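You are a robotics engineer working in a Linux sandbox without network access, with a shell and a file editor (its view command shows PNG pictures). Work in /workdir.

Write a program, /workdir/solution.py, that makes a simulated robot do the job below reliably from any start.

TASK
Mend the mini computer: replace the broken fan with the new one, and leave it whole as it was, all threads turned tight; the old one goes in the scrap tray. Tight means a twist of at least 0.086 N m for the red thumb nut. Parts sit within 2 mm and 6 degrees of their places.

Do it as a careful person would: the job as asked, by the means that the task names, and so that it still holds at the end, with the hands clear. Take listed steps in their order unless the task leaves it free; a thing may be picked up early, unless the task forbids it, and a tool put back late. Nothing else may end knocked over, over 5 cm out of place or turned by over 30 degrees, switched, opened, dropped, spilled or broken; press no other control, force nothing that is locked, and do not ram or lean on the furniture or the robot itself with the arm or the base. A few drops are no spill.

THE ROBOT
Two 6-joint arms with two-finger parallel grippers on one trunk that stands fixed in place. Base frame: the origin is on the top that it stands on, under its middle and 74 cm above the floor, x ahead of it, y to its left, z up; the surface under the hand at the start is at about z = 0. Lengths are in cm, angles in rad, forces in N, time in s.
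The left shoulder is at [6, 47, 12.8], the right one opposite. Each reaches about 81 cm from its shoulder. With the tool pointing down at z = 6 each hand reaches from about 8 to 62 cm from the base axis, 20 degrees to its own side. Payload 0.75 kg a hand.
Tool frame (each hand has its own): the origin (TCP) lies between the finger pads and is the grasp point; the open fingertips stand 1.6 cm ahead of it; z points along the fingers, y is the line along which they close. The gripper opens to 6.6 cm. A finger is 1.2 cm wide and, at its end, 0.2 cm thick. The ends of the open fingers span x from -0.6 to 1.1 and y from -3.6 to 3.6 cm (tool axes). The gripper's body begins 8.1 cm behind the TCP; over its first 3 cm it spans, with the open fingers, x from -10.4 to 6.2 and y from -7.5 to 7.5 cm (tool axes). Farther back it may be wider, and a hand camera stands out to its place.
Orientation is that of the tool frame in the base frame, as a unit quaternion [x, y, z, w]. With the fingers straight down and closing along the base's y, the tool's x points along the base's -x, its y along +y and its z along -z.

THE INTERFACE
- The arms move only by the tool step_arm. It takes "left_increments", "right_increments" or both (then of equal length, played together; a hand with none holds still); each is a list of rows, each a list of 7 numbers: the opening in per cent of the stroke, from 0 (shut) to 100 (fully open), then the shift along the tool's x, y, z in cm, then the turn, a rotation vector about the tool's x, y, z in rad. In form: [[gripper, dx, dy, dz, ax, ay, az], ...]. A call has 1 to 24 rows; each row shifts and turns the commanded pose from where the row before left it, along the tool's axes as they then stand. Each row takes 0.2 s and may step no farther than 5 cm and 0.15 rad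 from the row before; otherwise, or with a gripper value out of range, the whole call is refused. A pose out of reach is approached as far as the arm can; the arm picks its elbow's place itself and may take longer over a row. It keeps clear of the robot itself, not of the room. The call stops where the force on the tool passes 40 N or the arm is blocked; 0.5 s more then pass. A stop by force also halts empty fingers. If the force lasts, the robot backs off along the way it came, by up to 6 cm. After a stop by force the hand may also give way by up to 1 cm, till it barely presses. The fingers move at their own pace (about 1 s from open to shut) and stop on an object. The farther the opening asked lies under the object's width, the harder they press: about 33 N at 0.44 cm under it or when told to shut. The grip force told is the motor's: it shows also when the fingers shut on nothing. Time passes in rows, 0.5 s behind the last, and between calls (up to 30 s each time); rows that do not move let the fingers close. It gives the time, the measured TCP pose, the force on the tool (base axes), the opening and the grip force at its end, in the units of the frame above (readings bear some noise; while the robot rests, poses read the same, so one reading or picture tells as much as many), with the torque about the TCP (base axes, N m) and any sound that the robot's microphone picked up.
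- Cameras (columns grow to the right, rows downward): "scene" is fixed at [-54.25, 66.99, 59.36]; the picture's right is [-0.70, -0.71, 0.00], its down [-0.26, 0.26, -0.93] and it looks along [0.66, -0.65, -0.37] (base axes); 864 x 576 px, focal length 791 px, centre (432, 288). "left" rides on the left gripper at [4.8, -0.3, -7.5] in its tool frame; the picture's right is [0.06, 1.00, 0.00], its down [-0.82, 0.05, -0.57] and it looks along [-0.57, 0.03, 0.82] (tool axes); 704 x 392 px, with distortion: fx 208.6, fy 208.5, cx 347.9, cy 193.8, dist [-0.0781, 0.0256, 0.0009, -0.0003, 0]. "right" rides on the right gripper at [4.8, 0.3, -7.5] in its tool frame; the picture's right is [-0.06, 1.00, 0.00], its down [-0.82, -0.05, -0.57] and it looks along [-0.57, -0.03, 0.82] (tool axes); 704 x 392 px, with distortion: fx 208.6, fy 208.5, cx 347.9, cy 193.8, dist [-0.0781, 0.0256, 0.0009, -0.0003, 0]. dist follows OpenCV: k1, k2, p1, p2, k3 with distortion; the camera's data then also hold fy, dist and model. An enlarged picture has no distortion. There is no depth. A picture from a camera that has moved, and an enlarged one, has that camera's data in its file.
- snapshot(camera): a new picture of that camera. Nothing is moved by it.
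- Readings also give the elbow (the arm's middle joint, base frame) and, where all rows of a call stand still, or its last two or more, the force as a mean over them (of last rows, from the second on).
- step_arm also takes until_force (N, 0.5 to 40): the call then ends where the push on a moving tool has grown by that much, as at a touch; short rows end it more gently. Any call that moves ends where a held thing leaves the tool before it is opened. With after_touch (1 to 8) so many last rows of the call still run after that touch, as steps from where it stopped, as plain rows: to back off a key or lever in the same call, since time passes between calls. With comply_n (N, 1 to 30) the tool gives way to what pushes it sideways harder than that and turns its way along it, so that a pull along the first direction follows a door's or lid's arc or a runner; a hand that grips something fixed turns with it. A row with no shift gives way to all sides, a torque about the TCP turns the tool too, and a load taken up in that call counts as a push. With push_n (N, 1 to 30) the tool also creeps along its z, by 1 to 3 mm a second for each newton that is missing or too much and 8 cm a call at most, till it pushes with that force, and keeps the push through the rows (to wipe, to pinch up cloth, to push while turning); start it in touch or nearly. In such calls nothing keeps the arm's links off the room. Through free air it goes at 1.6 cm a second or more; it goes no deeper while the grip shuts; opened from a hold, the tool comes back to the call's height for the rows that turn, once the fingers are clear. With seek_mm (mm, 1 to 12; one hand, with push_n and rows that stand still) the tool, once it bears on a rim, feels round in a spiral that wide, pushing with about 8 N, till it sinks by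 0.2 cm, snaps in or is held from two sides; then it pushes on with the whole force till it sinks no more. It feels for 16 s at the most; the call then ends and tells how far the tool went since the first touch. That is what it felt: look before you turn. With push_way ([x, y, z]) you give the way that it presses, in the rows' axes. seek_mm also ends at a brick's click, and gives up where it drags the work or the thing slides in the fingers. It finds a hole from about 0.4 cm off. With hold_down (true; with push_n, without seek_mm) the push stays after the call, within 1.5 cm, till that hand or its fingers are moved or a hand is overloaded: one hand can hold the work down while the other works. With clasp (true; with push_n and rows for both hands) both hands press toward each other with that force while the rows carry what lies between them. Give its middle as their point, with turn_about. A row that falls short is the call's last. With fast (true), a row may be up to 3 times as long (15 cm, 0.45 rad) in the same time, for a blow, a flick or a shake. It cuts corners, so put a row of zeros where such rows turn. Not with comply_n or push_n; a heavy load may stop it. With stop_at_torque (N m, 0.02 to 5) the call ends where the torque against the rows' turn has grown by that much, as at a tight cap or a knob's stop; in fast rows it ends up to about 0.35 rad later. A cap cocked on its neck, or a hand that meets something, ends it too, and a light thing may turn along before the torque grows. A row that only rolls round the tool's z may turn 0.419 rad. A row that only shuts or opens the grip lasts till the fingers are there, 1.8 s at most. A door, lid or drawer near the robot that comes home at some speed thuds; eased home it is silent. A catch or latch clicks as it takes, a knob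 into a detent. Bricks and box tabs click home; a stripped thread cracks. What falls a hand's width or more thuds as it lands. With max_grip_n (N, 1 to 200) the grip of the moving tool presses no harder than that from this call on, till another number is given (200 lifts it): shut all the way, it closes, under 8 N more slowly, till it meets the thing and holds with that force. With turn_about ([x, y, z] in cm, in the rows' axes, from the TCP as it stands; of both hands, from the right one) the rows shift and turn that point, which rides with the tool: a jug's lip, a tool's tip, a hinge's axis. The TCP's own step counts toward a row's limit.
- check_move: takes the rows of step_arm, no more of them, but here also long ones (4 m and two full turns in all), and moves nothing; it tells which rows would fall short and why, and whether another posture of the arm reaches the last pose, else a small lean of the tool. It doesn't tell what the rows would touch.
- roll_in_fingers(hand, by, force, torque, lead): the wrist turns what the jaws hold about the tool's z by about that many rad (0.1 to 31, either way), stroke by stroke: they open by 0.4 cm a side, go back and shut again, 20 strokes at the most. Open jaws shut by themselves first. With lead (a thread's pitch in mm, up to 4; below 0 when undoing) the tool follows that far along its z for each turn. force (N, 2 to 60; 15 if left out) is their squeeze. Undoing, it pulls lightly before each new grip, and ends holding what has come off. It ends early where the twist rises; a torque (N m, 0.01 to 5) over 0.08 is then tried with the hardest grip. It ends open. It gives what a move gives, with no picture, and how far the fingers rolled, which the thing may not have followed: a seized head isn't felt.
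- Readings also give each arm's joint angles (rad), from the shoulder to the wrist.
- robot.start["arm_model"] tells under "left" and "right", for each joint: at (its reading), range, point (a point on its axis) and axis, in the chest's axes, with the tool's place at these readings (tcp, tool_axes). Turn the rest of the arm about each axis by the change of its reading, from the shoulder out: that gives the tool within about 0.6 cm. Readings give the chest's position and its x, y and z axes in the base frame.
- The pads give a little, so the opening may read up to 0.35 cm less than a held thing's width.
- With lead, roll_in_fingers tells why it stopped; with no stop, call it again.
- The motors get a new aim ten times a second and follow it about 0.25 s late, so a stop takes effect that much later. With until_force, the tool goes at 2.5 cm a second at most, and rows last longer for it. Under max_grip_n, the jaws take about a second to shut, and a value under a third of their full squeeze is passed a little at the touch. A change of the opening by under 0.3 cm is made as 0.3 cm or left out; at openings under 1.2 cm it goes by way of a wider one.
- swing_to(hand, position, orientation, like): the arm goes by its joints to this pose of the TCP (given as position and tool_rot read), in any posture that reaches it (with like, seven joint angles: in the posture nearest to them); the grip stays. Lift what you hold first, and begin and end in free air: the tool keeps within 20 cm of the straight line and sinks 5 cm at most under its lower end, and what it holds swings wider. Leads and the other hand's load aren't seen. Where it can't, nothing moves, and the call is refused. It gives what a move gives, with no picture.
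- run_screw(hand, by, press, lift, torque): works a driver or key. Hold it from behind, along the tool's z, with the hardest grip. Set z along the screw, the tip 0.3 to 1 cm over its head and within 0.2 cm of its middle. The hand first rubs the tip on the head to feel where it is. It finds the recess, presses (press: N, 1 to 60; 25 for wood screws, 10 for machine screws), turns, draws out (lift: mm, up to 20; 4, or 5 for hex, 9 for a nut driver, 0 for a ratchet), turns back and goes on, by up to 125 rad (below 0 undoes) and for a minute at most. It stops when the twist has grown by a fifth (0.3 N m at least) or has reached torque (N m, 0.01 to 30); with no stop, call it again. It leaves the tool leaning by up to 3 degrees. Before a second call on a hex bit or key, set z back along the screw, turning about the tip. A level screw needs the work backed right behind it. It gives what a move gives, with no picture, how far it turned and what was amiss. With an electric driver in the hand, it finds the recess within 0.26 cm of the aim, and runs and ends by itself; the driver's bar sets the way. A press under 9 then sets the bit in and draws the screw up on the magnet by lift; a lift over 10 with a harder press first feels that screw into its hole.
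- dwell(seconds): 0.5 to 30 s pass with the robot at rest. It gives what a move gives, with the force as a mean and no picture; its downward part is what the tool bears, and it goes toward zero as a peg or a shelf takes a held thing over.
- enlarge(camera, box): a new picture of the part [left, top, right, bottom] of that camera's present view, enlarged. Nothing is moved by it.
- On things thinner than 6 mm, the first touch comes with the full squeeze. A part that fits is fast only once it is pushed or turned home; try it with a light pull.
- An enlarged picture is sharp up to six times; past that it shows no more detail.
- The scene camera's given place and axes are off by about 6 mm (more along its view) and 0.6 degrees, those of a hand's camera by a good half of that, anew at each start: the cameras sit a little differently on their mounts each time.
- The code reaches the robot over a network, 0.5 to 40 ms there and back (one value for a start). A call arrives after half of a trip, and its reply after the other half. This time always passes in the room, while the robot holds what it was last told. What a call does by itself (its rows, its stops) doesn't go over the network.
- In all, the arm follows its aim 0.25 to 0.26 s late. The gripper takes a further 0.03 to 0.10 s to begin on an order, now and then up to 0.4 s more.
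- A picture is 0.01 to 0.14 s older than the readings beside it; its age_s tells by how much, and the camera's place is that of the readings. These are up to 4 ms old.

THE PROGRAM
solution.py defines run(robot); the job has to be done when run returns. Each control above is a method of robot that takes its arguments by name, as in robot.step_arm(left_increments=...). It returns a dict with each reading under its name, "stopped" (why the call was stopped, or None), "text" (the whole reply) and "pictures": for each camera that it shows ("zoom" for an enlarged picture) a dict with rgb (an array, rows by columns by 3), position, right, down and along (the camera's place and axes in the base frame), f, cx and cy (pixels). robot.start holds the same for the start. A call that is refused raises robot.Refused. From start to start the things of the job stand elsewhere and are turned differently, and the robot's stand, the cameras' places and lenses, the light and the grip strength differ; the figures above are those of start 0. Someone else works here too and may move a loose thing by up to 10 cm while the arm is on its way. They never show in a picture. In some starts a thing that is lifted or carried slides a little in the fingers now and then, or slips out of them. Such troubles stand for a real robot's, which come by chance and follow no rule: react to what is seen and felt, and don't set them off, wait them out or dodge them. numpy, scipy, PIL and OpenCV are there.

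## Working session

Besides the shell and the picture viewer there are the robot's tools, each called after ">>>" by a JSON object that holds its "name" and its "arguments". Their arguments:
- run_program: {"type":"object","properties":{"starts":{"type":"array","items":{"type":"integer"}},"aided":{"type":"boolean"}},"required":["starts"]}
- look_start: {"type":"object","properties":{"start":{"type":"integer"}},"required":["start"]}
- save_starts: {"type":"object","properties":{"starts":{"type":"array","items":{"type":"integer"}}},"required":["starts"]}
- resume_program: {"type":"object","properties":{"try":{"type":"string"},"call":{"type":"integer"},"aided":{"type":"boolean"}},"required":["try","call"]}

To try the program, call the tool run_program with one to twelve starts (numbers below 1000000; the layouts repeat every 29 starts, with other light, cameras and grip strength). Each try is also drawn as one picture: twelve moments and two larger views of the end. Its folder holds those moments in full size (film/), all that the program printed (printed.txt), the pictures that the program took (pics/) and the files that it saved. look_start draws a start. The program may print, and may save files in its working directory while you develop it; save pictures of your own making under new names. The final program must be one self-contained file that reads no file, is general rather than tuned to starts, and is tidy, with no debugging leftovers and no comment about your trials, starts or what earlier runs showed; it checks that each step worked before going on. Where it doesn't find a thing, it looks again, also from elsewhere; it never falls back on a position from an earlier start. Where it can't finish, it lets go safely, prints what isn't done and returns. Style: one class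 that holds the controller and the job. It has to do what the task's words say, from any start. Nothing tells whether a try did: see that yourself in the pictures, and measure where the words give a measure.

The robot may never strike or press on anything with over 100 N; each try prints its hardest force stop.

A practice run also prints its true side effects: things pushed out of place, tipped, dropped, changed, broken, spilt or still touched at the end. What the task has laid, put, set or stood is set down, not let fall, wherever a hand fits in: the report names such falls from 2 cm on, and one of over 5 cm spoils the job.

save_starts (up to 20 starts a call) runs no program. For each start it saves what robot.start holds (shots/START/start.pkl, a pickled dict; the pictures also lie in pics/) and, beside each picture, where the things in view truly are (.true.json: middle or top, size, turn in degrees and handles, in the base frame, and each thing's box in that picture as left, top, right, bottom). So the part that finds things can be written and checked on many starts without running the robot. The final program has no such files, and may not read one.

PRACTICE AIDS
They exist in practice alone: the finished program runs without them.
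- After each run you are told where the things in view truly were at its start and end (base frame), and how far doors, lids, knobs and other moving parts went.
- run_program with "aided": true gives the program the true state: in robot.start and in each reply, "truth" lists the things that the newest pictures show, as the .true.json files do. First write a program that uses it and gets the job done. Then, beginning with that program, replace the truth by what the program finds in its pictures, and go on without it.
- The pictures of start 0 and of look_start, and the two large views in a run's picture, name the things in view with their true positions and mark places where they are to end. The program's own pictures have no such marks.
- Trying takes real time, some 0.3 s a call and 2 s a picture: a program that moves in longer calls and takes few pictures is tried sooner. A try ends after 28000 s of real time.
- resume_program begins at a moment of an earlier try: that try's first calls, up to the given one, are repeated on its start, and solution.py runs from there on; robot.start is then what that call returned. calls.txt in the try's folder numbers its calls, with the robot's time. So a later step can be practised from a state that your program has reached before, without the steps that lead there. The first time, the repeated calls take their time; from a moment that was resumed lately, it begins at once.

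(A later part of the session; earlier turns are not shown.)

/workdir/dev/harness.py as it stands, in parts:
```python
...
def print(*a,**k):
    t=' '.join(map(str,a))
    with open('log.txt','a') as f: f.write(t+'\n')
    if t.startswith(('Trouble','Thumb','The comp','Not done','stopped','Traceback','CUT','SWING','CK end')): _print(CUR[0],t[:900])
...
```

View /workdir/m1.png

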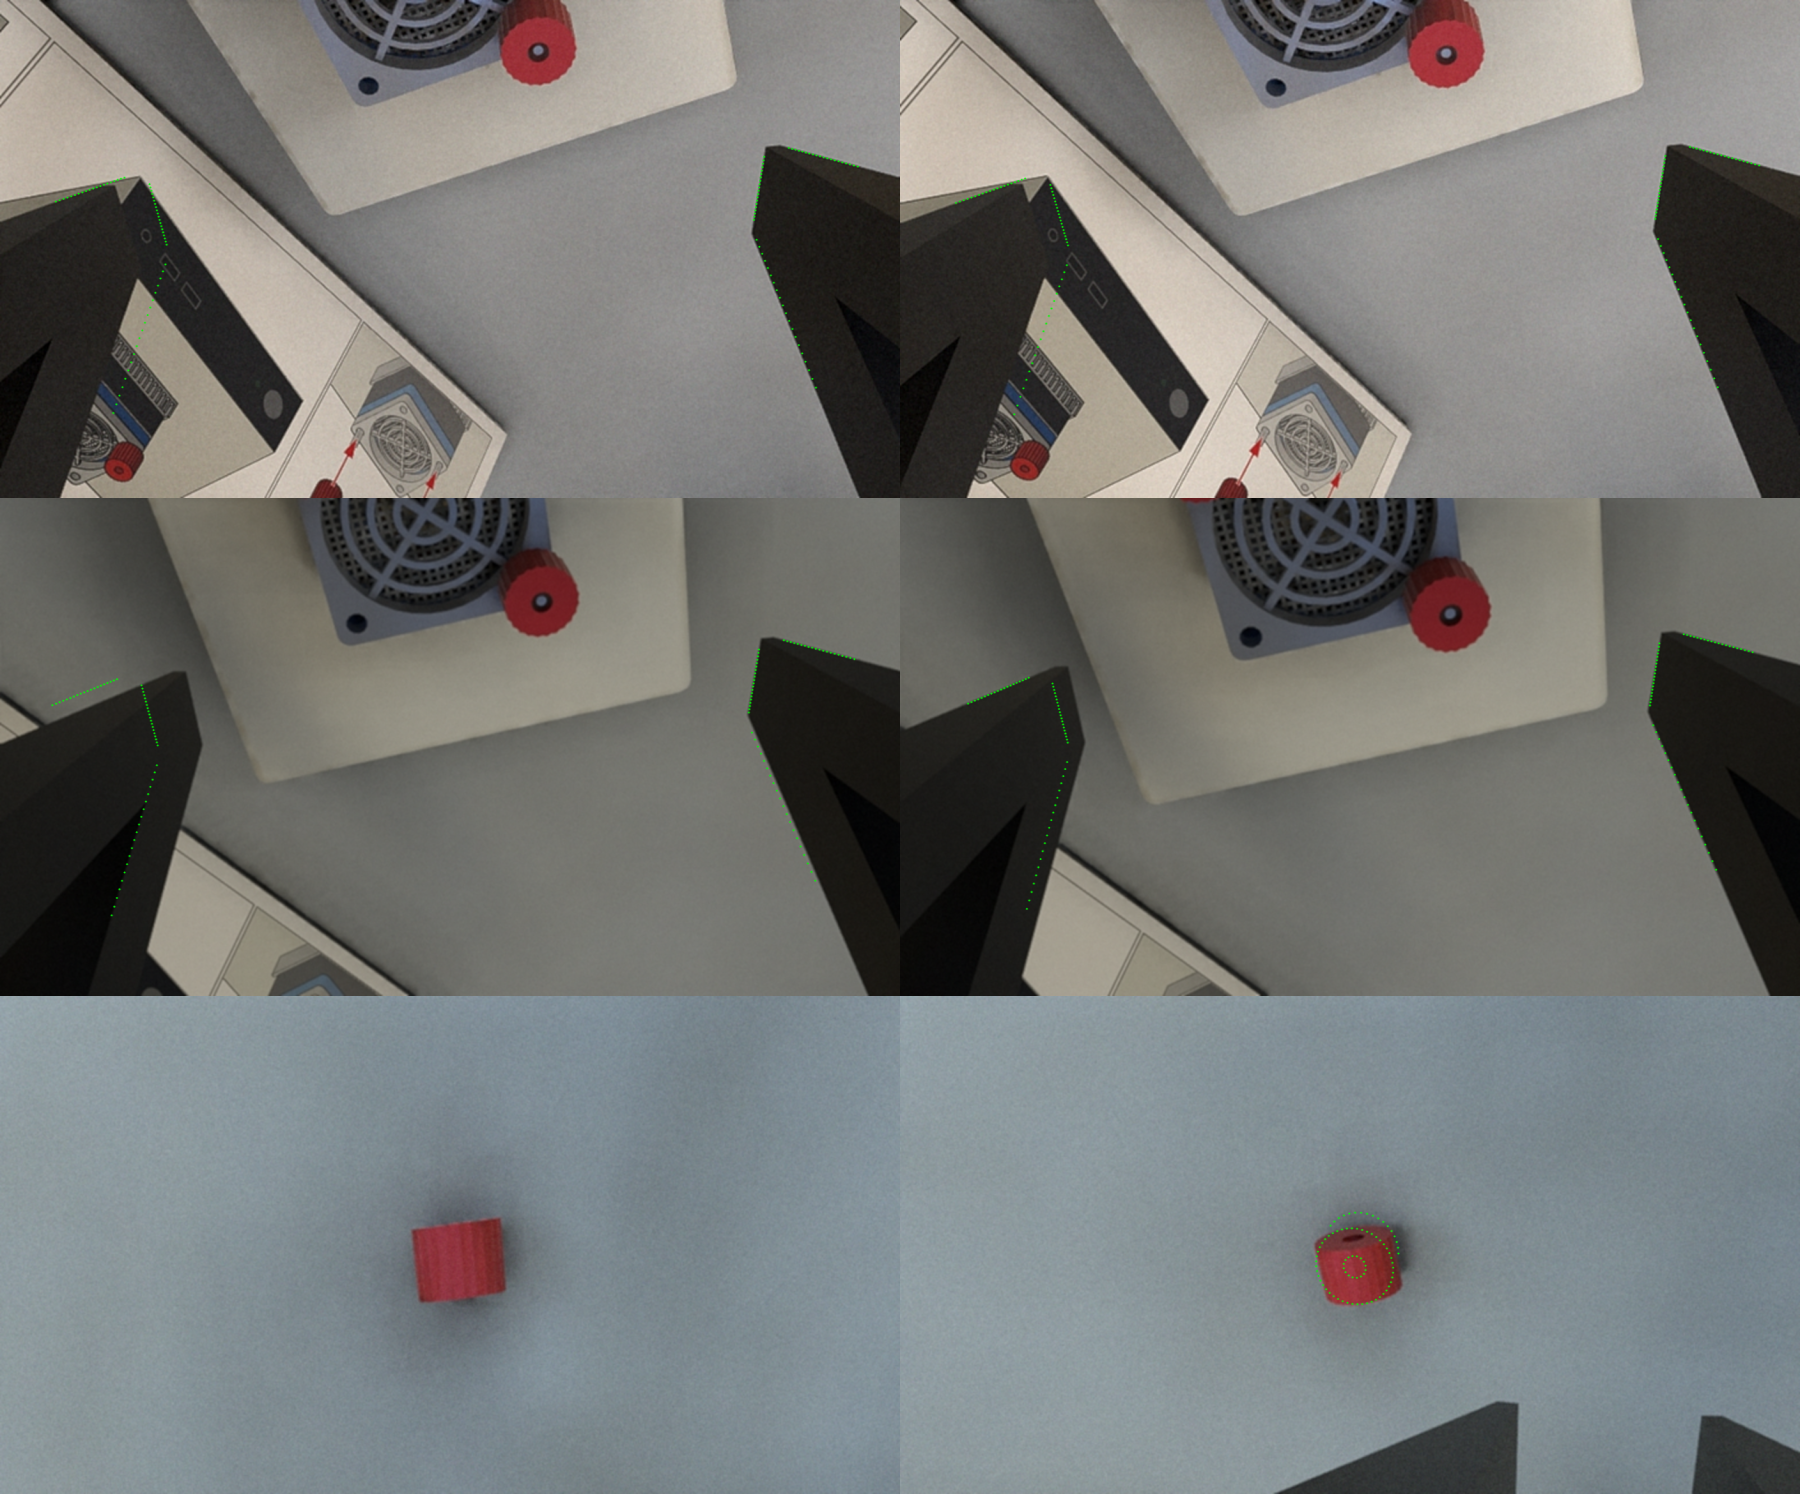

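```bash
cd /workdir; for s in 0 3 5 6 8 12 14 19 21 23 28; do echo "#### $s"; awk '/^=====/{if(l)print l; l=""; st=$2} /^  nut /{ if(l=="") l="st" st ":"; l=l" "$2} END{if(l)print l}' runs/032_start$s/log.txt; done; grep -h -A0 "friction\|twists" runs/032_start{8,14,28}/log.txt | cut -c1-260
```

```text
#### 0
st1: 0.005 0.074 0.142 0.208 0.274 0.334 0.401
st2: 0.019 0.076 0.134 0.211 0.273 0.342 0.403
st10: 0.5 0.444 0.379 0.362 0.299 0.223 0.167 0.177 0.186
#### 3
st1: -0.029 0.029 0.099 0.161 0.226 0.286 0.353
st2: -0.018 0.029 0.101 0.163 0.221 0.302 0.353
#### 5
st1: 0.011 0.071 0.127 0.192 0.253 0.324 0.399
st2: -0.021 0.039 0.107 0.171 0.232 0.299 0.366
st10: 0.536 0.46 0.4 0.32 0.275 0.13 0.14 0.112
#### 6
st1: 0.036 0.099 0.164 0.23 0.289 0.357 0.415
st2: 0.007 0.073 0.136 0.202 0.261 0.324 0.39 0.445
#### 8
st1: 0.002 0.068 0.128 0.195 0.256 0.325 0.391
st2: 0.032 0.075 0.152 0.216 0.272 0.34 0.408
st10: 0.4 0.359 0.295 0.236 0.167 0.106 0.104 0.04 0.047
st11: 0.46 0.371 0.297 0.236 0.171 0.101 0.114 0.048 0.006
#### 12
st1: 0.024 0.084 0.148 0.215 0.284 0.344 0.408
st2: 0.051 0.09 0.158 0.214 0.284 0.349 0.418
#### 14
st1: -0.031 0.036 0.104 0.162 0.226 0.291 0.351
st2: 0.01 0.067 0.111 0.194 0.262 0.321 0.39
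st10: 0.391 0.334 0.277 0.206 0.149 0.073 0.072 0.012 0.02
st11: 0.487 0.398 0.331 0.265 0.192 0.134 0.058 0.061 -0.016
#### 19
st1: -0.016 0.048 0.114 0.176 0.236 0.306 0.364
st2: -0.01 0.045 0.098 0.165 0.225 0.296 0.361
#### 21
st1: -0.018 0.047 0.112 0.181 0.242 0.309 0.368
st2: 0.012 0.068 0.133 0.195 0.256 0.316 0.381
#### 23
st1: 0.008 0.074 0.141 0.207 0.272 0.339 0.402
st2: 0.028 0.065 0.134 0.2 0.267 0.323 0.388
#### 28
st1: 0.018 0.078 0.133 0.202 0.259 0.324 0.385
st2: -0.0 0.048 0.116 0.185 0.247 0.308 0.373
st10: 0.447 0.382 0.316 0.252 0.185 0.122 0.058 0.057 0.037
st11: 0.47 0.394 0.332 0.265 0.206 0.142 0.074 0.072 0.047
  friction [0.07 0.1  0.09 0.1  0.05 0.08 0.06 0.06 0.06] 0.075
--
  twists [ 0.    0.03  0.03  0.03  0.04  0.04 -0.    0.    0.01 -0.02  0.04  0.    0.03  0.03  0.01  0.03  0.01  0.03 -0.01 -0.03  0.03 -0.01  0.02 -0.01] 1.46
--
  twists [ 0.    0.02  0.01  0.   -0.02  0.    0.    0.01  0.01  0.03  0.02  0.05  0.03  0.03  0.2   0.17] 1.46
--
  friction [0.08 0.06 0.07 0.04 0.09 0.08 0.06 0.04 0.07] 0.066
--
  twists [ 0.   -0.02 -0.01 -0.02  0.01 -0.03  0.03  0.03  0.08  0.02  0.02  0.04  0.03  0.02 -0.02  0.01  0.02  0.03  0.04 -0.01 -0.   -0.01  0.01  0.01] 1.46
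--
  twists [ 0.   -0.03  0.05  0.01 -0.02  0.03  0.04  0.01  0.03  0.07  0.04 -0.01 -0.    0.01  0.06  0.04  0.16  0.12  0.12  0.16  0.18] 1.46
--
  friction [ 0.08 -0.01  0.05  0.05  0.07  0.05  0.07  0.05  0.03] 0.049
--
  twists [ 0.   -0.04  0.01 -0.02  0.04  0.    0.05  0.03  0.05  0.05  0.    0.02  0.03  0.03  0.01  0.08  0.01  0.02 -0.02  0.01  0.02  0.04  0.02  0.01  0.01] 1.44
--
  twists [ 0.    0.04  0.    0.07  0.03  0.01  0.   -0.03  0.06  0.02  0.03  0.04  0.03  0.08  0.06  0.08  0.15  0.17  0.05  0.2   0.15] 1.48
--
  friction [-0.01  0.04  0.07 -0.01  0.06  0.04  0.02  0.07  0.07] 0.039
--
  twists [ 0.    0.05  0.02  0.03  0.02  0.02  0.01  0.05  0.04 -0.01  0.01  0.03  0.06  0.13  0.08  0.17  0.06  0.17  0.22] 1.44
--
  friction [0.09 0.05 0.07 0.05 0.09 0.07 0.05 0.02 0.05] 0.059
--
  twists [ 0.    0.    0.01  0.03  0.03  0.06  0.05  0.02 -0.01  0.06  0.06  0.01 -0.01  0.06  0.09  0.1   0.14  0.12  0.18  0.22] 1.46
--
  friction [0.05 0.05 0.03 0.06 0.09 0.05 0.05 0.08 0.02] 0.053
--
  twists [ 0.    0.02 -0.    0.08  0.    0.02  0.04 -0.    0.04  0.01  0.07  0.06  0.05  0.06  0.09  0.08  0.12  0.13  0.2   0.22] 1.46
```

```bash
cd /workdir; cat > dev/sl.py <<'E'
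"""usage: sl.py run step.. -> compact log of these steps"""
import sys,re
st=None
for l in open(f'/workdir/runs/{sys.argv[1]}/log.txt'):
    if l.startswith('====='): st=l.split()[1]
    if st in sys.argv[2:]:
        if l.startswith((' pc',' load','CK','  settle',' loose','  scan','FAIL')) : continue
        l=re.sub(r'\s+',' ',l).replace('[ ','[').replace(' ]',']').replace('-0. ','0 ').replace(' 0. ',' 0 ')
        if l.startswith(' slide'):
            l=re.sub(r'\] \[(\S+) (\S+) \S+ ',r'] xy[\1 \2] r[',l,1); l=l.replace(' slide ','s').replace('studs ','').replace('lift ','L')
            l=re.sub(r'miss \[\S+ \S+ (\S+) [^\]]*\]',r'mz \1',l); l=re.sub(r'pivot \[\S+ \S+ \S+ (\S+ \S+) \S+\]',r'pv[\1]',l); l=re.sub(r'case \[\S+ \S+ (\S+ \S+ \S+) \S+\]',r'c[\1]',l)
        print(l[:170])
E
python3 dev/sl.py 032_start3 4 7 8
```

```text
===== 4 take off the filter 
 plan [1.8 -4.2 4.] -0.0 1.34 28.6 0.0 0.87 
 plate 63 0.88 [-0.1 0 -0.3 -0.1 0 -0.1] 
 plate 65 0.91 [-0.2 0 -0.4 -0.1 0.1 -0.] 
 shut 4.93 32.4 [-12.8 0.5 18.1] 
s3.7 L-7.5 [6.68 6.72] xy[-0.1 0.1] r[0.3 -0.3 0.3] mz 3.6 pv[0 -0.1] c[0.3 0 0] 
s7.7 L-6.5 [6.7 6.78] xy[-0.1 0.3] r[1. -0.1 0.6] mz 3.9 pv[-0.1 0] c[0.1 0 0] 
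 press [0.19 -0.01 0.18] [1.0, -2.4, 9.2] 8.47 
 press [0.13 -0.02 0.19] [-0.6, -2.2, 14.3] 14.12 
 press [0.04 -0.01 0.19] [0.8, -0.3, 20.1] 20.9 
 press [-0.03 0 0.17] [-0.6, -1.1, 26.1] 26.53 
 press [0.13 -0.06 0.18] [1.2, -0.2, 31.3] 32.31 
s4.0 L-4.6 [6.68 6.77] xy[0.5 0] r[0.9 -0.3 0.3] mz 3.9 pv[0.2 0] c[0.1 0.1 -0.1] 
s8.1 L-3.0 [6.7 6.77] xy[0.4 0] r[0.6 -0.3 -0.1] mz 3.9 pv[0.1 0] c[0. 0 0] 
s12.1 L-6.2 [6.7 6.77] xy[0.3 0] r[0.5 -0.5 -0.1] mz 3.9 pv[0 -0.1] c[0.1 0.1 0] 
s15.4 L-8.4 [6.77 6.84] xy[0.3 0.1] r[0.6 -0.5 0.2] mz 3.2 pv[0.1 0] c[0.2 0.1 0] 
s18.0 L-11.1 [6.95 7.02] xy[0.6 -0.1] r[0.6 -0.4 -0.1] mz 2.5 pv[0 0.1] c[0 0.1 -0.1] 
s17.2 L-9.7 [7.45 7.31] xy[0.7 -0.4] r[0.6 2.6 0.1] mz -0.8 pv[0.1 3.9] c[-0.2 0.1 0] 
s16.7 L-10.2 [7.88 7.93] xy[1.1 -0.4] r[1.1 0.4 0.2] mz -0.5 pv[0.3 5.4] c[0.1 0 -0.2] 
Trouble: the dust filter has cocked 
 plan [4.8 0 4.] 0.4 1.47 31.7 -1.57 0.76 
 plate 89 0.9 [0.6 -0.6 12.3 1.2 -0.3 -0.3] 
 plate 91 0.91 [0.5 -0.6 12.3 1. -0.3 -0.2] 
 shut 4.88 32.5 [-12.2 0 17.3] 
s5.3 L-5.4 [7.9 7.9] xy[0. -0.2] r[1.1 1.1 0.1] mz 5.1 pv[1.8 -0.2] c[-0.1 0 0.1] 
s9.1 L-5.8 [7.89 7.96] xy[0. -0.2] r[1.4 0.5 -0.] mz 3.7 pv[4. -0.8] c[-0.2 0 0.2] 
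Trouble: the dust filter has cocked 
 plan [1.8 -4.2 4.] -0.0 1.33 28.6 0.0 0.86 
 plate 99 0.9 [0 -0.2 12.3 1.3 0.9 -0.4] 
 plate 101 0.87 [0. -0.2 12.3 1.4 0.9 -0.4] 
 shut 4.91 32.7 [-12.5 0 17.8] 
s4.2 L-2.1 [7.9 8.05] xy[0.2 -0.2] r[1.7 -0.5 -0.2] mz 4.1 pv[0 0.1] c[0 -0.1 0.1] 
s8.3 L-6.9 [7.88 8.03] xy[0.2 -0.1] r[1.3 -0.9 0.] mz 4. pv[0 0.1] c[0 0. 0.1] 
 press [0.19 0.02 0.23] [0.5, -3.1, 9.2] 9.38 
 press [0.03 0.04 0.22] [0.3, -1.8, 14.9] 14.48 
 press [0.02 -0.04 0.23] [-0.6, -0.5, 20.0] 20.62 
 press [-0.07 -0.05 0.22] [-0.1, 0.5, 27.1] 26.83 
 press [-0.15 -0.08 0.21] [-1.7, -1.2, 33.6] 32.94 
s4.1 L-3.6 [7.88 8.03] xy[0.7 -0.1] r[1.6 -0.7 0.1] mz 4. pv[0.1 0] c[0.1 -0.1 -0.1] 
s8.0 L-3.9 [7.88 8.03] xy[0.6 0] r[1.3 -0.8 0.1] mz 3.9 pv[-0.1 0.1] c[0.1 -0.1 -0.1] 
s11.9 L-8.2 [7.9 8.06] xy[0.5 -0.2] r[1.3 -1. 0.1] mz 3.8 pv[0 0.4] c[0 -0.1 0] 
s15.1 L-9.8 [7.98 8.11] xy[0.8 -0.1] r[1.2 -0.7 -0.1] mz 3.2 pv[0.1 0.8] c[0. 0 0.1] 
s15.9 L-9.1 [8.31 8.46] xy[1.2 -0.5] r[0.9 -1.2 -0.2] mz 0.8 pv[0 0.8] c[0.1 -0.1 0] 
s17.6 L-12.1 [8.56 8.73] xy[1.1 -0.6] r[1.1 -1.4 0.2] mz 1.7 pv[0.2 0.7] c[-0.1 -0.1 -0.1] 
s4.6 L-1.4 [10.33 10.45] xy[2.8 -6.5] r[-1. -2.7 -0.1] mz -12.9 pv[0.2 1.] c[-0.2 0 0.1] 
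 down [3. -2.1 0.5 -0.4 -0.4 -0.] 11.57 
===== 7 fit the new fan 
 shut 4.88 33.0 [-11.7 0.1 20.9] 
 dipped [[0.4, -0.1, -2.9], [0.4, -0.1, -2.2]] 1.5 
s-3.8 L1.9 [8.51 8.67] xy[0.4 -0.3] r[0.9 -1.3 -0.1] mz -3.8 pv[-0.1 0.2] c[0 0 0.1] 
s-7.7 L4.9 [8.49 8.64] xy[0.4 -0.3] r[0.8 -1.4 -0.2] mz -3.8 pv[-0.1 0.1] c[-0.1 0 0.1] 
s-11.2 L6.6 [8.49 8.6] xy[0.1 -0.3] r[0.9 -0.8 -0.1] mz -3.4 pv[-0.4 0.5] c[0 -0.1 0.1] 
s-13.9 L12.9 [8.36 8.51] xy[0. -0.1] r[1.2 -1. 0.1] mz -2.6 pv[-0.2 0.5] c[-0.1 -0.1 0] 
s-17.7 L13.5 [8.26 8.44] xy[0.2 0] r[1.2 -1.5 0.2] mz -3.7 pv[-0.2 0.2] c[0.2 0 0.1] 
s-19.4 L15.1 [8.03 8.18] xy[-0.1 0.1] r[1.3 -1. -0.] mz -1.7 pv[-0.2 0.4] c[0.4 0 0] 
s-19.6 L15.7 [7.65 7.81] xy[0.2 0] r[1.3 -1.2 -0.] mz -0.2 pv[-0.3 0.2] c[0.1 -0.2 0] 
s-19.9 L14.1 [7.28 7.42] xy[-0.2 0.3] r[1.1 -0.9 0.] mz -0.3 pv[-0.5 0.4] c[0.2 -0.1 0] 
s-20.0 L15.6 [6.9 7.06] xy[-0.1 0.2] r[1.4 -0.8 0.2] mz -0.1 pv[-0.3 0.6] c[0.2 -0.1 0] 
s-19.5 L14.6 [6.44 6.59] xy[0. 0.2] r[1.2 -1. 0.] mz 0.4 pv[-0.3 0.5] c[0.3 -0.1 0] 
s-19.3 L14.2 [6. 6.15] xy[-0.1 0.3] r[1. -1.2 -0.2] mz 0.3 pv[-0.4 0.5] c[0.3 -0.1 0] 
s-19.0 L13.9 [5.57 5.67] xy[-0.2 0.3] r[0.9 -0.6 0.1] mz 0.3 pv[-0.3 0.6] c[0.3 0 0.1] 
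s-18.9 L14.4 [5.23 5.22] xy[-0.8 0.1] r[0.3 0.4 0.3] mz 0.1 pv[0 1.1] c[0.2 0 0.2] 
 plate 208 0.85 [0 0 -0.2 0.2 0 -0.1] 
===== 8 fit the filter 
 shut 4.91 32.9 [-11.8 -0.2 17.7] 
 dipped [[0.2, -0.2, -1.8], [0.1, -0.1, -1.8]] 0.6 
s-3.9 L3.2 [8.62 8.77] xy[0.7 -0.2] r[1.2 -1. 0.1] mz -3.8 pv[0 0] c[0 -0.1 0] 
s-7.9 L6.3 [8.61 8.76] xy[0.8 -0.4] r[1. -1.2 -0.2] mz -3.9 pv[-0.1 0] c[-0.1 -0.2 0.1] 
s-11.5 L7.9 [8.56 8.71] xy[0.4 -0.3] r[1. -1.3 -0.1] mz -3.6 pv[-0.1 0] c[0 -0.2 0.1] 
s-14.0 L9.4 [8.41 8.56] xy[0.3 -0.1] r[1.1 -1.1 0.1] mz -2.5 pv[0 0.1] c[0.1 -0.1 -0.1] 
s-14.6 L9.5 [8.05 8.22] xy[0.4 0.1] r[1.2 -1.2 0.1] mz -0.5 pv[0 0] c[0.1 -0.1 0] 
s-15.2 L10.6 [7.74 7.88] xy[0.1 0.2] r[1. -1. -0.1] mz -0.7 pv[-0.2 0.2] c[0.1 -0.1 -0.1] 
s-15.3 L11.2 [7.34 7.54] xy[0. 0.3] r[1. -1.9 0.] mz -0.1 pv[-0.2 -0.7] c[0.1 0 -0.1] 
s-14.3 L9.7 [6.84 7.12] xy[-0.2 0.3] r[-0.3 -4.2 -0.2] mz 1. pv[-0.9 -4.2] c[0.1 0 0.1] 
Trouble: the dust filter has cocked 
 plate 237 0.91 [0. 0.3 2.8 0.3 -4.2 0.1] 
 plate 239 0.93 [0. 0.1 2.7 0.4 -4.2 0.1] 
 shut 4.88 32.8 [-11.7 -0.7 17.6] 
s-1.0 L0.5 [6.87 6.87] xy[0 0.2] r[-0.1 -0.2 -0.] mz -1. pv[0.2 0.1] c[-0.4 0.1 0] 
s-4.2 L3.1 [6.86 6.85] xy[0 0.1] r[-0.1 0.1 -0.1] mz -3. pv[0.2 0] c[-0.4 0.1 -0.1] 
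s-7.1 L6.4 [6.85 6.82] xy[0.1 -0.2] r[-0.4 0 0.] mz -2.7 pv[-0.1 -0.2] c[-0.4 0.2 0] 
s-8.6 L7.5 [6.83 6.68] xy[0 -0.1] r[-2.2 0 0.3] mz -1.4 pv[-2.1 -0.2] c[-0.4 0.2 0] 
 plate 251 0.88 [0. -0.3 0.6 -2. 0.1 0.2] 
Trouble: the dust filter is not home 
 plate 253 0.91 [0 -0.3 0.6 -2.1 0.1 0.2] 
 plate 255 0.93 [0. -0.4 0.5 -2. 0 0.2] 
 shut 4.88 33.2 [-12.6 0.2 18.1] 
 plate 259 0.9 [-0.1 -0.2 0.6 -2. 0 0.8] 
Trouble: the dust filter is not home 
stopped /workdir/dev/sl.py:10: DeprecationWarning: 'count' is passed as positional argument
  l=re.sub(r'\] \[(\S+) (\S+) \S+ ',r'] xy[\1 \2] r[',l,1); l=l.replace(' slide ','s').replace('studs ','').replace('lift ','L')
```

```bash
cd /workdir; sed -i "s/,l,1); l=l.replace(' slide/,l,count=1); l=l.replace(' slide/" dev/sl.py; cat > dev/s2.py <<'E'
"""compact slide traces: per slide call, (height of stud0, diff stud1-stud0 in mm, net force, pivot step)"""
import sys,re,numpy as np
for run in sys.argv[1:]:
    print('####',run); st=None; cur=[]; last=None; grip=''
    def flush(why=''):
        global cur,last
        if cur: print(f' st{st} {grip}',' '.join(cur),why)
        cur=[]; last=None
    for l in open(f'/workdir/runs/{run}/log.txt'):
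        if l.startswith('====='): flush(); st=l.split()[1]
        if l.startswith('Trouble'): flush('!'+l.split()[-1])
        if l.startswith('  shut'): flush()
        if l.startswith('  press') and cur: flush('>hold')
        if l.startswith('  slide'):
            v=np.array([float(x) for x in re.findall(r'-?\d+\.?\d*(?:e-?\d+)?',l)])
            pull,lift,h0,h1=v[:4]; pv=v[19:21]; d=pv-(0 if last is None else last); last=pv
            tag=''
            if abs(d).max()>0.7:
                k=abs(d).argmax(); up=(d[0]-d[1])*np.sign(pull)   # >0: stud1 runs ahead -> stud0 holds back
                tag=f"<{'A' if up>0 else 'B'}{'xy'[k]}{abs(d[k]):.0f}>"
            if st in('4','5','7','8') and (tag or not cur or abs(h0-lh)>0.05): cur.append(f'{h0:.1f}{10*(h1-h0):+.1f}/{abs(pull):.0f}{tag}')
            lh=h0
    flush()
E
python3 dev/s2.py runs_dummy 2>/dev/null; python3 dev/s2.py 032_start{0,5,6,8,12,14,21,23,28}
```

```text
#### runs_dummy
#### 032_start0
 st4  6.7+0.7/3 6.8+0.9/9 >hold
 st4  6.9+1.0/3 7.0+1.1/10 7.1+1.2/12 7.5+1.7/12 7.7+1.8/13 8.2+1.7/12 9.4+1.6/6 
 st5  5.2+0.5/4 5.3+0.7/20 5.4+0.9/22 5.7+1.0/24 6.0+1.7/24 6.5+1.4/24 6.8+0.9/24<By1> 7.2+1.5/25 7.7+1.5/24 8.1+1.5/23 10.6+1.9/7 
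 st7  8.5+1.7/3 8.3+1.6/12 8.1+1.5/13 7.8+1.5/13 7.4+1.5/13 7.1+2.1/14 6.7+4.4/14<By3> 6.4+4.5/16<By3> !cocked
 st7  7.0-1.4/4 6.8-1.5/12 6.4-1.6/12 5.9-1.5/11 5.3-0.5/10 
 st8  8.8-1.6/3 8.6-1.4/12 8.3-1.5/12 8.2-5.4/12<Ax5> !cocked
 st8  8.2+1.7/3 7.7+2.9/10<By2> 7.5+1.3/11 7.2+0.8/12 6.7+0.1/12 
#### 032_start5
 st4  6.8+0.9/2 7.0+1.5/4 7.2+1.3/6 7.6+1.2/6 7.8+1.5/7 >hold
 st4  7.8+1.9/3 7.9+2.0/6 8.6+1.1/7 9.1+1.4/6 
 st5  5.2+0.4/3 5.4+1.2/5 5.5+1.1/7 6.0+1.3/6 6.1+1.4/9 6.4+1.3/10 6.9+1.7/9 7.4+1.9/8 7.7+1.9/9 7.7+1.9/12 7.8+1.8/15 8.3+1.4/14 9.9-0.3/4 
 st7  8.7+1.6/3 8.6+1.2/5 8.5+1.6/11 8.3+1.5/13 8.2+1.3/15 8.1+1.6/17 7.8+1.6/18 7.3+2.2/17 7.0+1.6/18 6.5+1.8/18 6.1+1.5/18 5.7+1.0/17 5.3+0.3/18 5.2-0.3/19 
 st8  8.6+1.5/3 8.4+1.5/8 8.0+1.4/8 7.9+1.3/10 7.6+1.8/12<By1> 6.8+4.2/8<By4> !cocked
 st8  6.8-0.1/0 
#### 032_start6
 st4  6.7+0.8/2 >hold
 st4  6.8+1.0/2 6.9+1.0/9 7.3+1.2/12 7.3+1.5/14 7.4+1.7/16 8.2+1.6/14 10.1+0.8/5 
 st5  5.2+0.8/2 5.8+1.0/9 6.5+1.3/7 7.3+1.2/4 7.7+1.6/5 7.9+1.6/12 8.1+1.5/13 8.4+1.5/13 9.9+1.2/6 
 st7  8.7+1.5/2 8.5+1.4/14 8.4+1.6/16 8.4+1.5/21 8.0+1.6/24 7.8+1.6/25 7.3+1.5/24 7.0+1.6/25 6.5+2.0/24 6.3+1.9/26 5.8+1.4/25 5.2+0.6/24 
#### 032_start8
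 st4  6.7+0.4/3 >hold
 st4  6.8+0.7/3 6.9+0.7/5 7.0+0.9/8 7.2+1.6/12 7.6+1.6/12 8.1+1.4/12 8.4+1.8/12 9.6+2.4/6 
 st5  5.2+0.4/3 5.4+0.7/17 5.5+0.8/20 5.6+1.4/25 5.7+1.3/27 5.8+1.4/30 5.9+1.6/33 6.0+1.6/34 6.3+1.5/36 6.5+1.6/37 6.7+1.7/39 !off
 st5  6.7+1.6/3 6.9+1.4/14 7.2+1.5/15 7.5+1.4/16 7.6+1.2/18 7.8+1.4/20 7.9+1.4/22 8.0+1.5/24 8.1+1.6/27 8.2+1.5/29 8.3+1.7/31 12.5+5.8/1 
 st7  8.6+1.8/3 8.5+1.7/9 8.4+1.6/11 8.3+1.6/13 8.2+1.6/16 7.8+1.5/16 7.3+1.4/14 7.0+1.9/15 6.6+1.4/15 6.3+1.3/16 5.8+1.1/15 5.3+0.4/15 5.2+0.3/16 
 st8  8.6+1.7/3 8.5+1.8/8 8.1+1.4/8 7.6+1.6/7 7.3+0.9/8 7.0+0.5/9 6.7+0.2/10 
#### 032_start12
 st4  6.7+0.3/5 6.9+0.5/8 >hold
 st4  6.9+0.9/5 7.0+1.5/8 7.4+1.3/8 7.9+1.9/8 8.2+2.1/8 !off
 st4  8.3+1.2/5 8.4+1.3/8 >hold
 st4  8.4+1.2/5 8.5+1.1/9 9.1+2.1/6 
 st5  5.2+0.3/5 5.4+0.7/24 5.6+0.9/26 6.0+1.6/26 6.4+1.9/26 6.8+1.9/26 7.3+1.8/25 7.6+1.6/26 8.1+1.8/25 10.0+3.4/7 
 st7  8.5+1.6/5 8.4+1.9/13 8.3+1.7/16 7.9+1.7/16 7.5+1.7/16 6.9+3.7/15<Bx3> 6.8+4.5/19<Bx4> !cocked
 st7  7.4-0.9/4 7.4-1.6/8 7.3-1.4/11 7.2-1.6/14 6.8-1.7/13 6.3-1.8/13 6.0-2.0/13 5.3-0.8/12 
 st8  8.6-1.5/2 8.5-1.4/4 8.2-1.1/6 8.2-3.2/8<Ay2> 8.1-7.8/6<Ay8> !cocked
#### 032_start14
 st4  6.7+0.2/5 >hold
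 st4  6.7+0.4/5 7.0+0.8/15 7.4+1.6/15 7.8+2.1/16 8.2+1.9/15 8.6+1.5/16 9.8+2.8/6 
 st5  5.2+0.2/5 5.3+0.9/27 5.7+1.0/28 6.0+1.4/29 6.4+2.2/29 6.8+1.9/29 7.1+1.7/29 7.5+1.7/29 8.0+1.6/28 10.4+4.6/5 
 st7  8.6+1.9/4 8.5+1.7/12 8.4+1.6/16 8.3+1.9/19 8.1+1.4/21 7.8+1.1/22 7.4+1.5/22 6.9+4.0/21<Bx3> 6.9+3.9/25<Bx3> !cocked
 st7  7.4-1.2/4 7.3-1.5/18 7.0-1.6/18 6.6-2.1/18 6.3-1.5/19 5.8-1.1/19 5.4-0.6/19 5.2-0.2/21 
 st8  8.8-1.3/3 8.5-1.6/11 8.4-1.5/14 8.2-5.0/12<Ay4> !cocked
 st8  8.2+1.6/4 7.8+1.8/14 7.4+1.4/14 6.9+0.5/13 6.7+0.0/14 
#### 032_start21
 st4  6.7+0.2/4 >hold
 st4  6.8+0.6/5 6.9+0.6/8 7.2+1.1/9 7.6+1.7/9 8.0+1.5/9 8.2+1.7/11 8.5+1.7/12 9.4+2.2/6 
 st5  5.2+0.2/5 5.4+1.0/34 5.6+0.6/36<By1> !off
 st5  5.7+1.3/4 5.8+1.6/30 6.0+1.5/32 6.3+1.7/32 6.7+1.6/33 7.2+0.9/31<By1> 8.3-5.8/24<By10> !cocked
 st5  8.0-2.4/4 7.9-1.4/7 8.0-1.5/20 8.2-1.6/23 8.3-1.3/28 8.5-1.6/30 11.5+2.1/5 
 st7  8.7-1.4/4 8.6-1.1/6 8.5-1.5/12 8.3-1.5/14 8.1-1.7/15 7.6-1.7/14 7.3-2.3/15<Ax1> 7.2-4.0/16<Ax3> 7.2-4.0/19<Ax3> !cocked
 st7  7.1+1.4/4 6.8+1.9/14 6.5+1.5/14 6.2+1.4/16 5.6+0.9/13 5.2-0.1/13 
 st8  8.2+1.6/2 8.1+1.6/5 7.8+1.5/6 7.5+1.3/8 7.2+1.0/9 6.8+0.4/8 6.7-0.1/10 
#### 032_start23
 st4  6.7+0.6/5 >hold
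 st4  6.8+0.7/6 6.8+0.5/16 7.2-0.6/17<By2> 7.4+0.7/19<By1> 7.5+1.7/24 7.6+1.8/32 7.7+1.5/36 7.8+1.3/41 !off
 st4  7.9+1.4/6 >hold
 st4  7.9+1.4/6 7.9+0.8/11 >hold
 st4  8.0+2.0/6 8.2+1.5/19 8.2+1.6/23 8.4+1.4/27 8.6+1.4/31 9.6+1.1/22 
 st5  5.2+0.0/6 5.4+0.9/35 5.6+1.3/37 6.0+0.1/37<Bx2> 6.4+1.7/37 6.9+1.0/36<Bx1> !cocked
 st5  6.9+2.4/4<Ay5> !cocked
#### 032_start28
 st4  6.9+0.5/2 7.0+1.4/7 >hold
 st4  7.1+1.6/3 7.3+1.5/8 7.7+1.5/8 8.0+1.4/10 8.5+1.5/9 9.5+1.9/4 
 st5  5.2+0.6/4 5.4+0.8/22 5.5+1.1/25 5.7+1.5/27 5.8+1.6/29 6.0+1.6/31 6.1+1.6/34 6.2+1.5/36 6.4+1.6/39 !off
 st5  6.4+1.5/3 6.6+1.6/26 6.8+1.5/28 7.0+1.6/29 7.1+1.7/32 7.3+1.6/34 7.6+1.6/34 7.8+1.6/36 8.0+1.6/38 !off
 st5  8.0+1.6/4 8.1+1.6/23 8.2+1.6/26 11.1+1.6/5 
 st7  8.5+1.2/3 8.4+1.6/12 8.0+1.5/16 7.6+1.5/16 7.1+2.2/15 6.8+4.7/16<Bx4> 6.4+4.6/17<Bx4> !cocked
 st7  7.0-1.3/4 6.8-1.6/12 6.5-1.6/13 6.0-1.8/12 5.5-0.4/13 5.2-0.3/14 
 st8  8.8-1.8/3 8.7-1.7/6 8.6-1.7/8 8.3-1.5/9 8.2-4.0/10<Ay3> 8.1-7.7/10<Ay9> !cocked
 st8  8.1+1.9/3 7.8+1.7/8 7.4+1.4/7 6.8+0.7/6 6.7+0.0/8 
```

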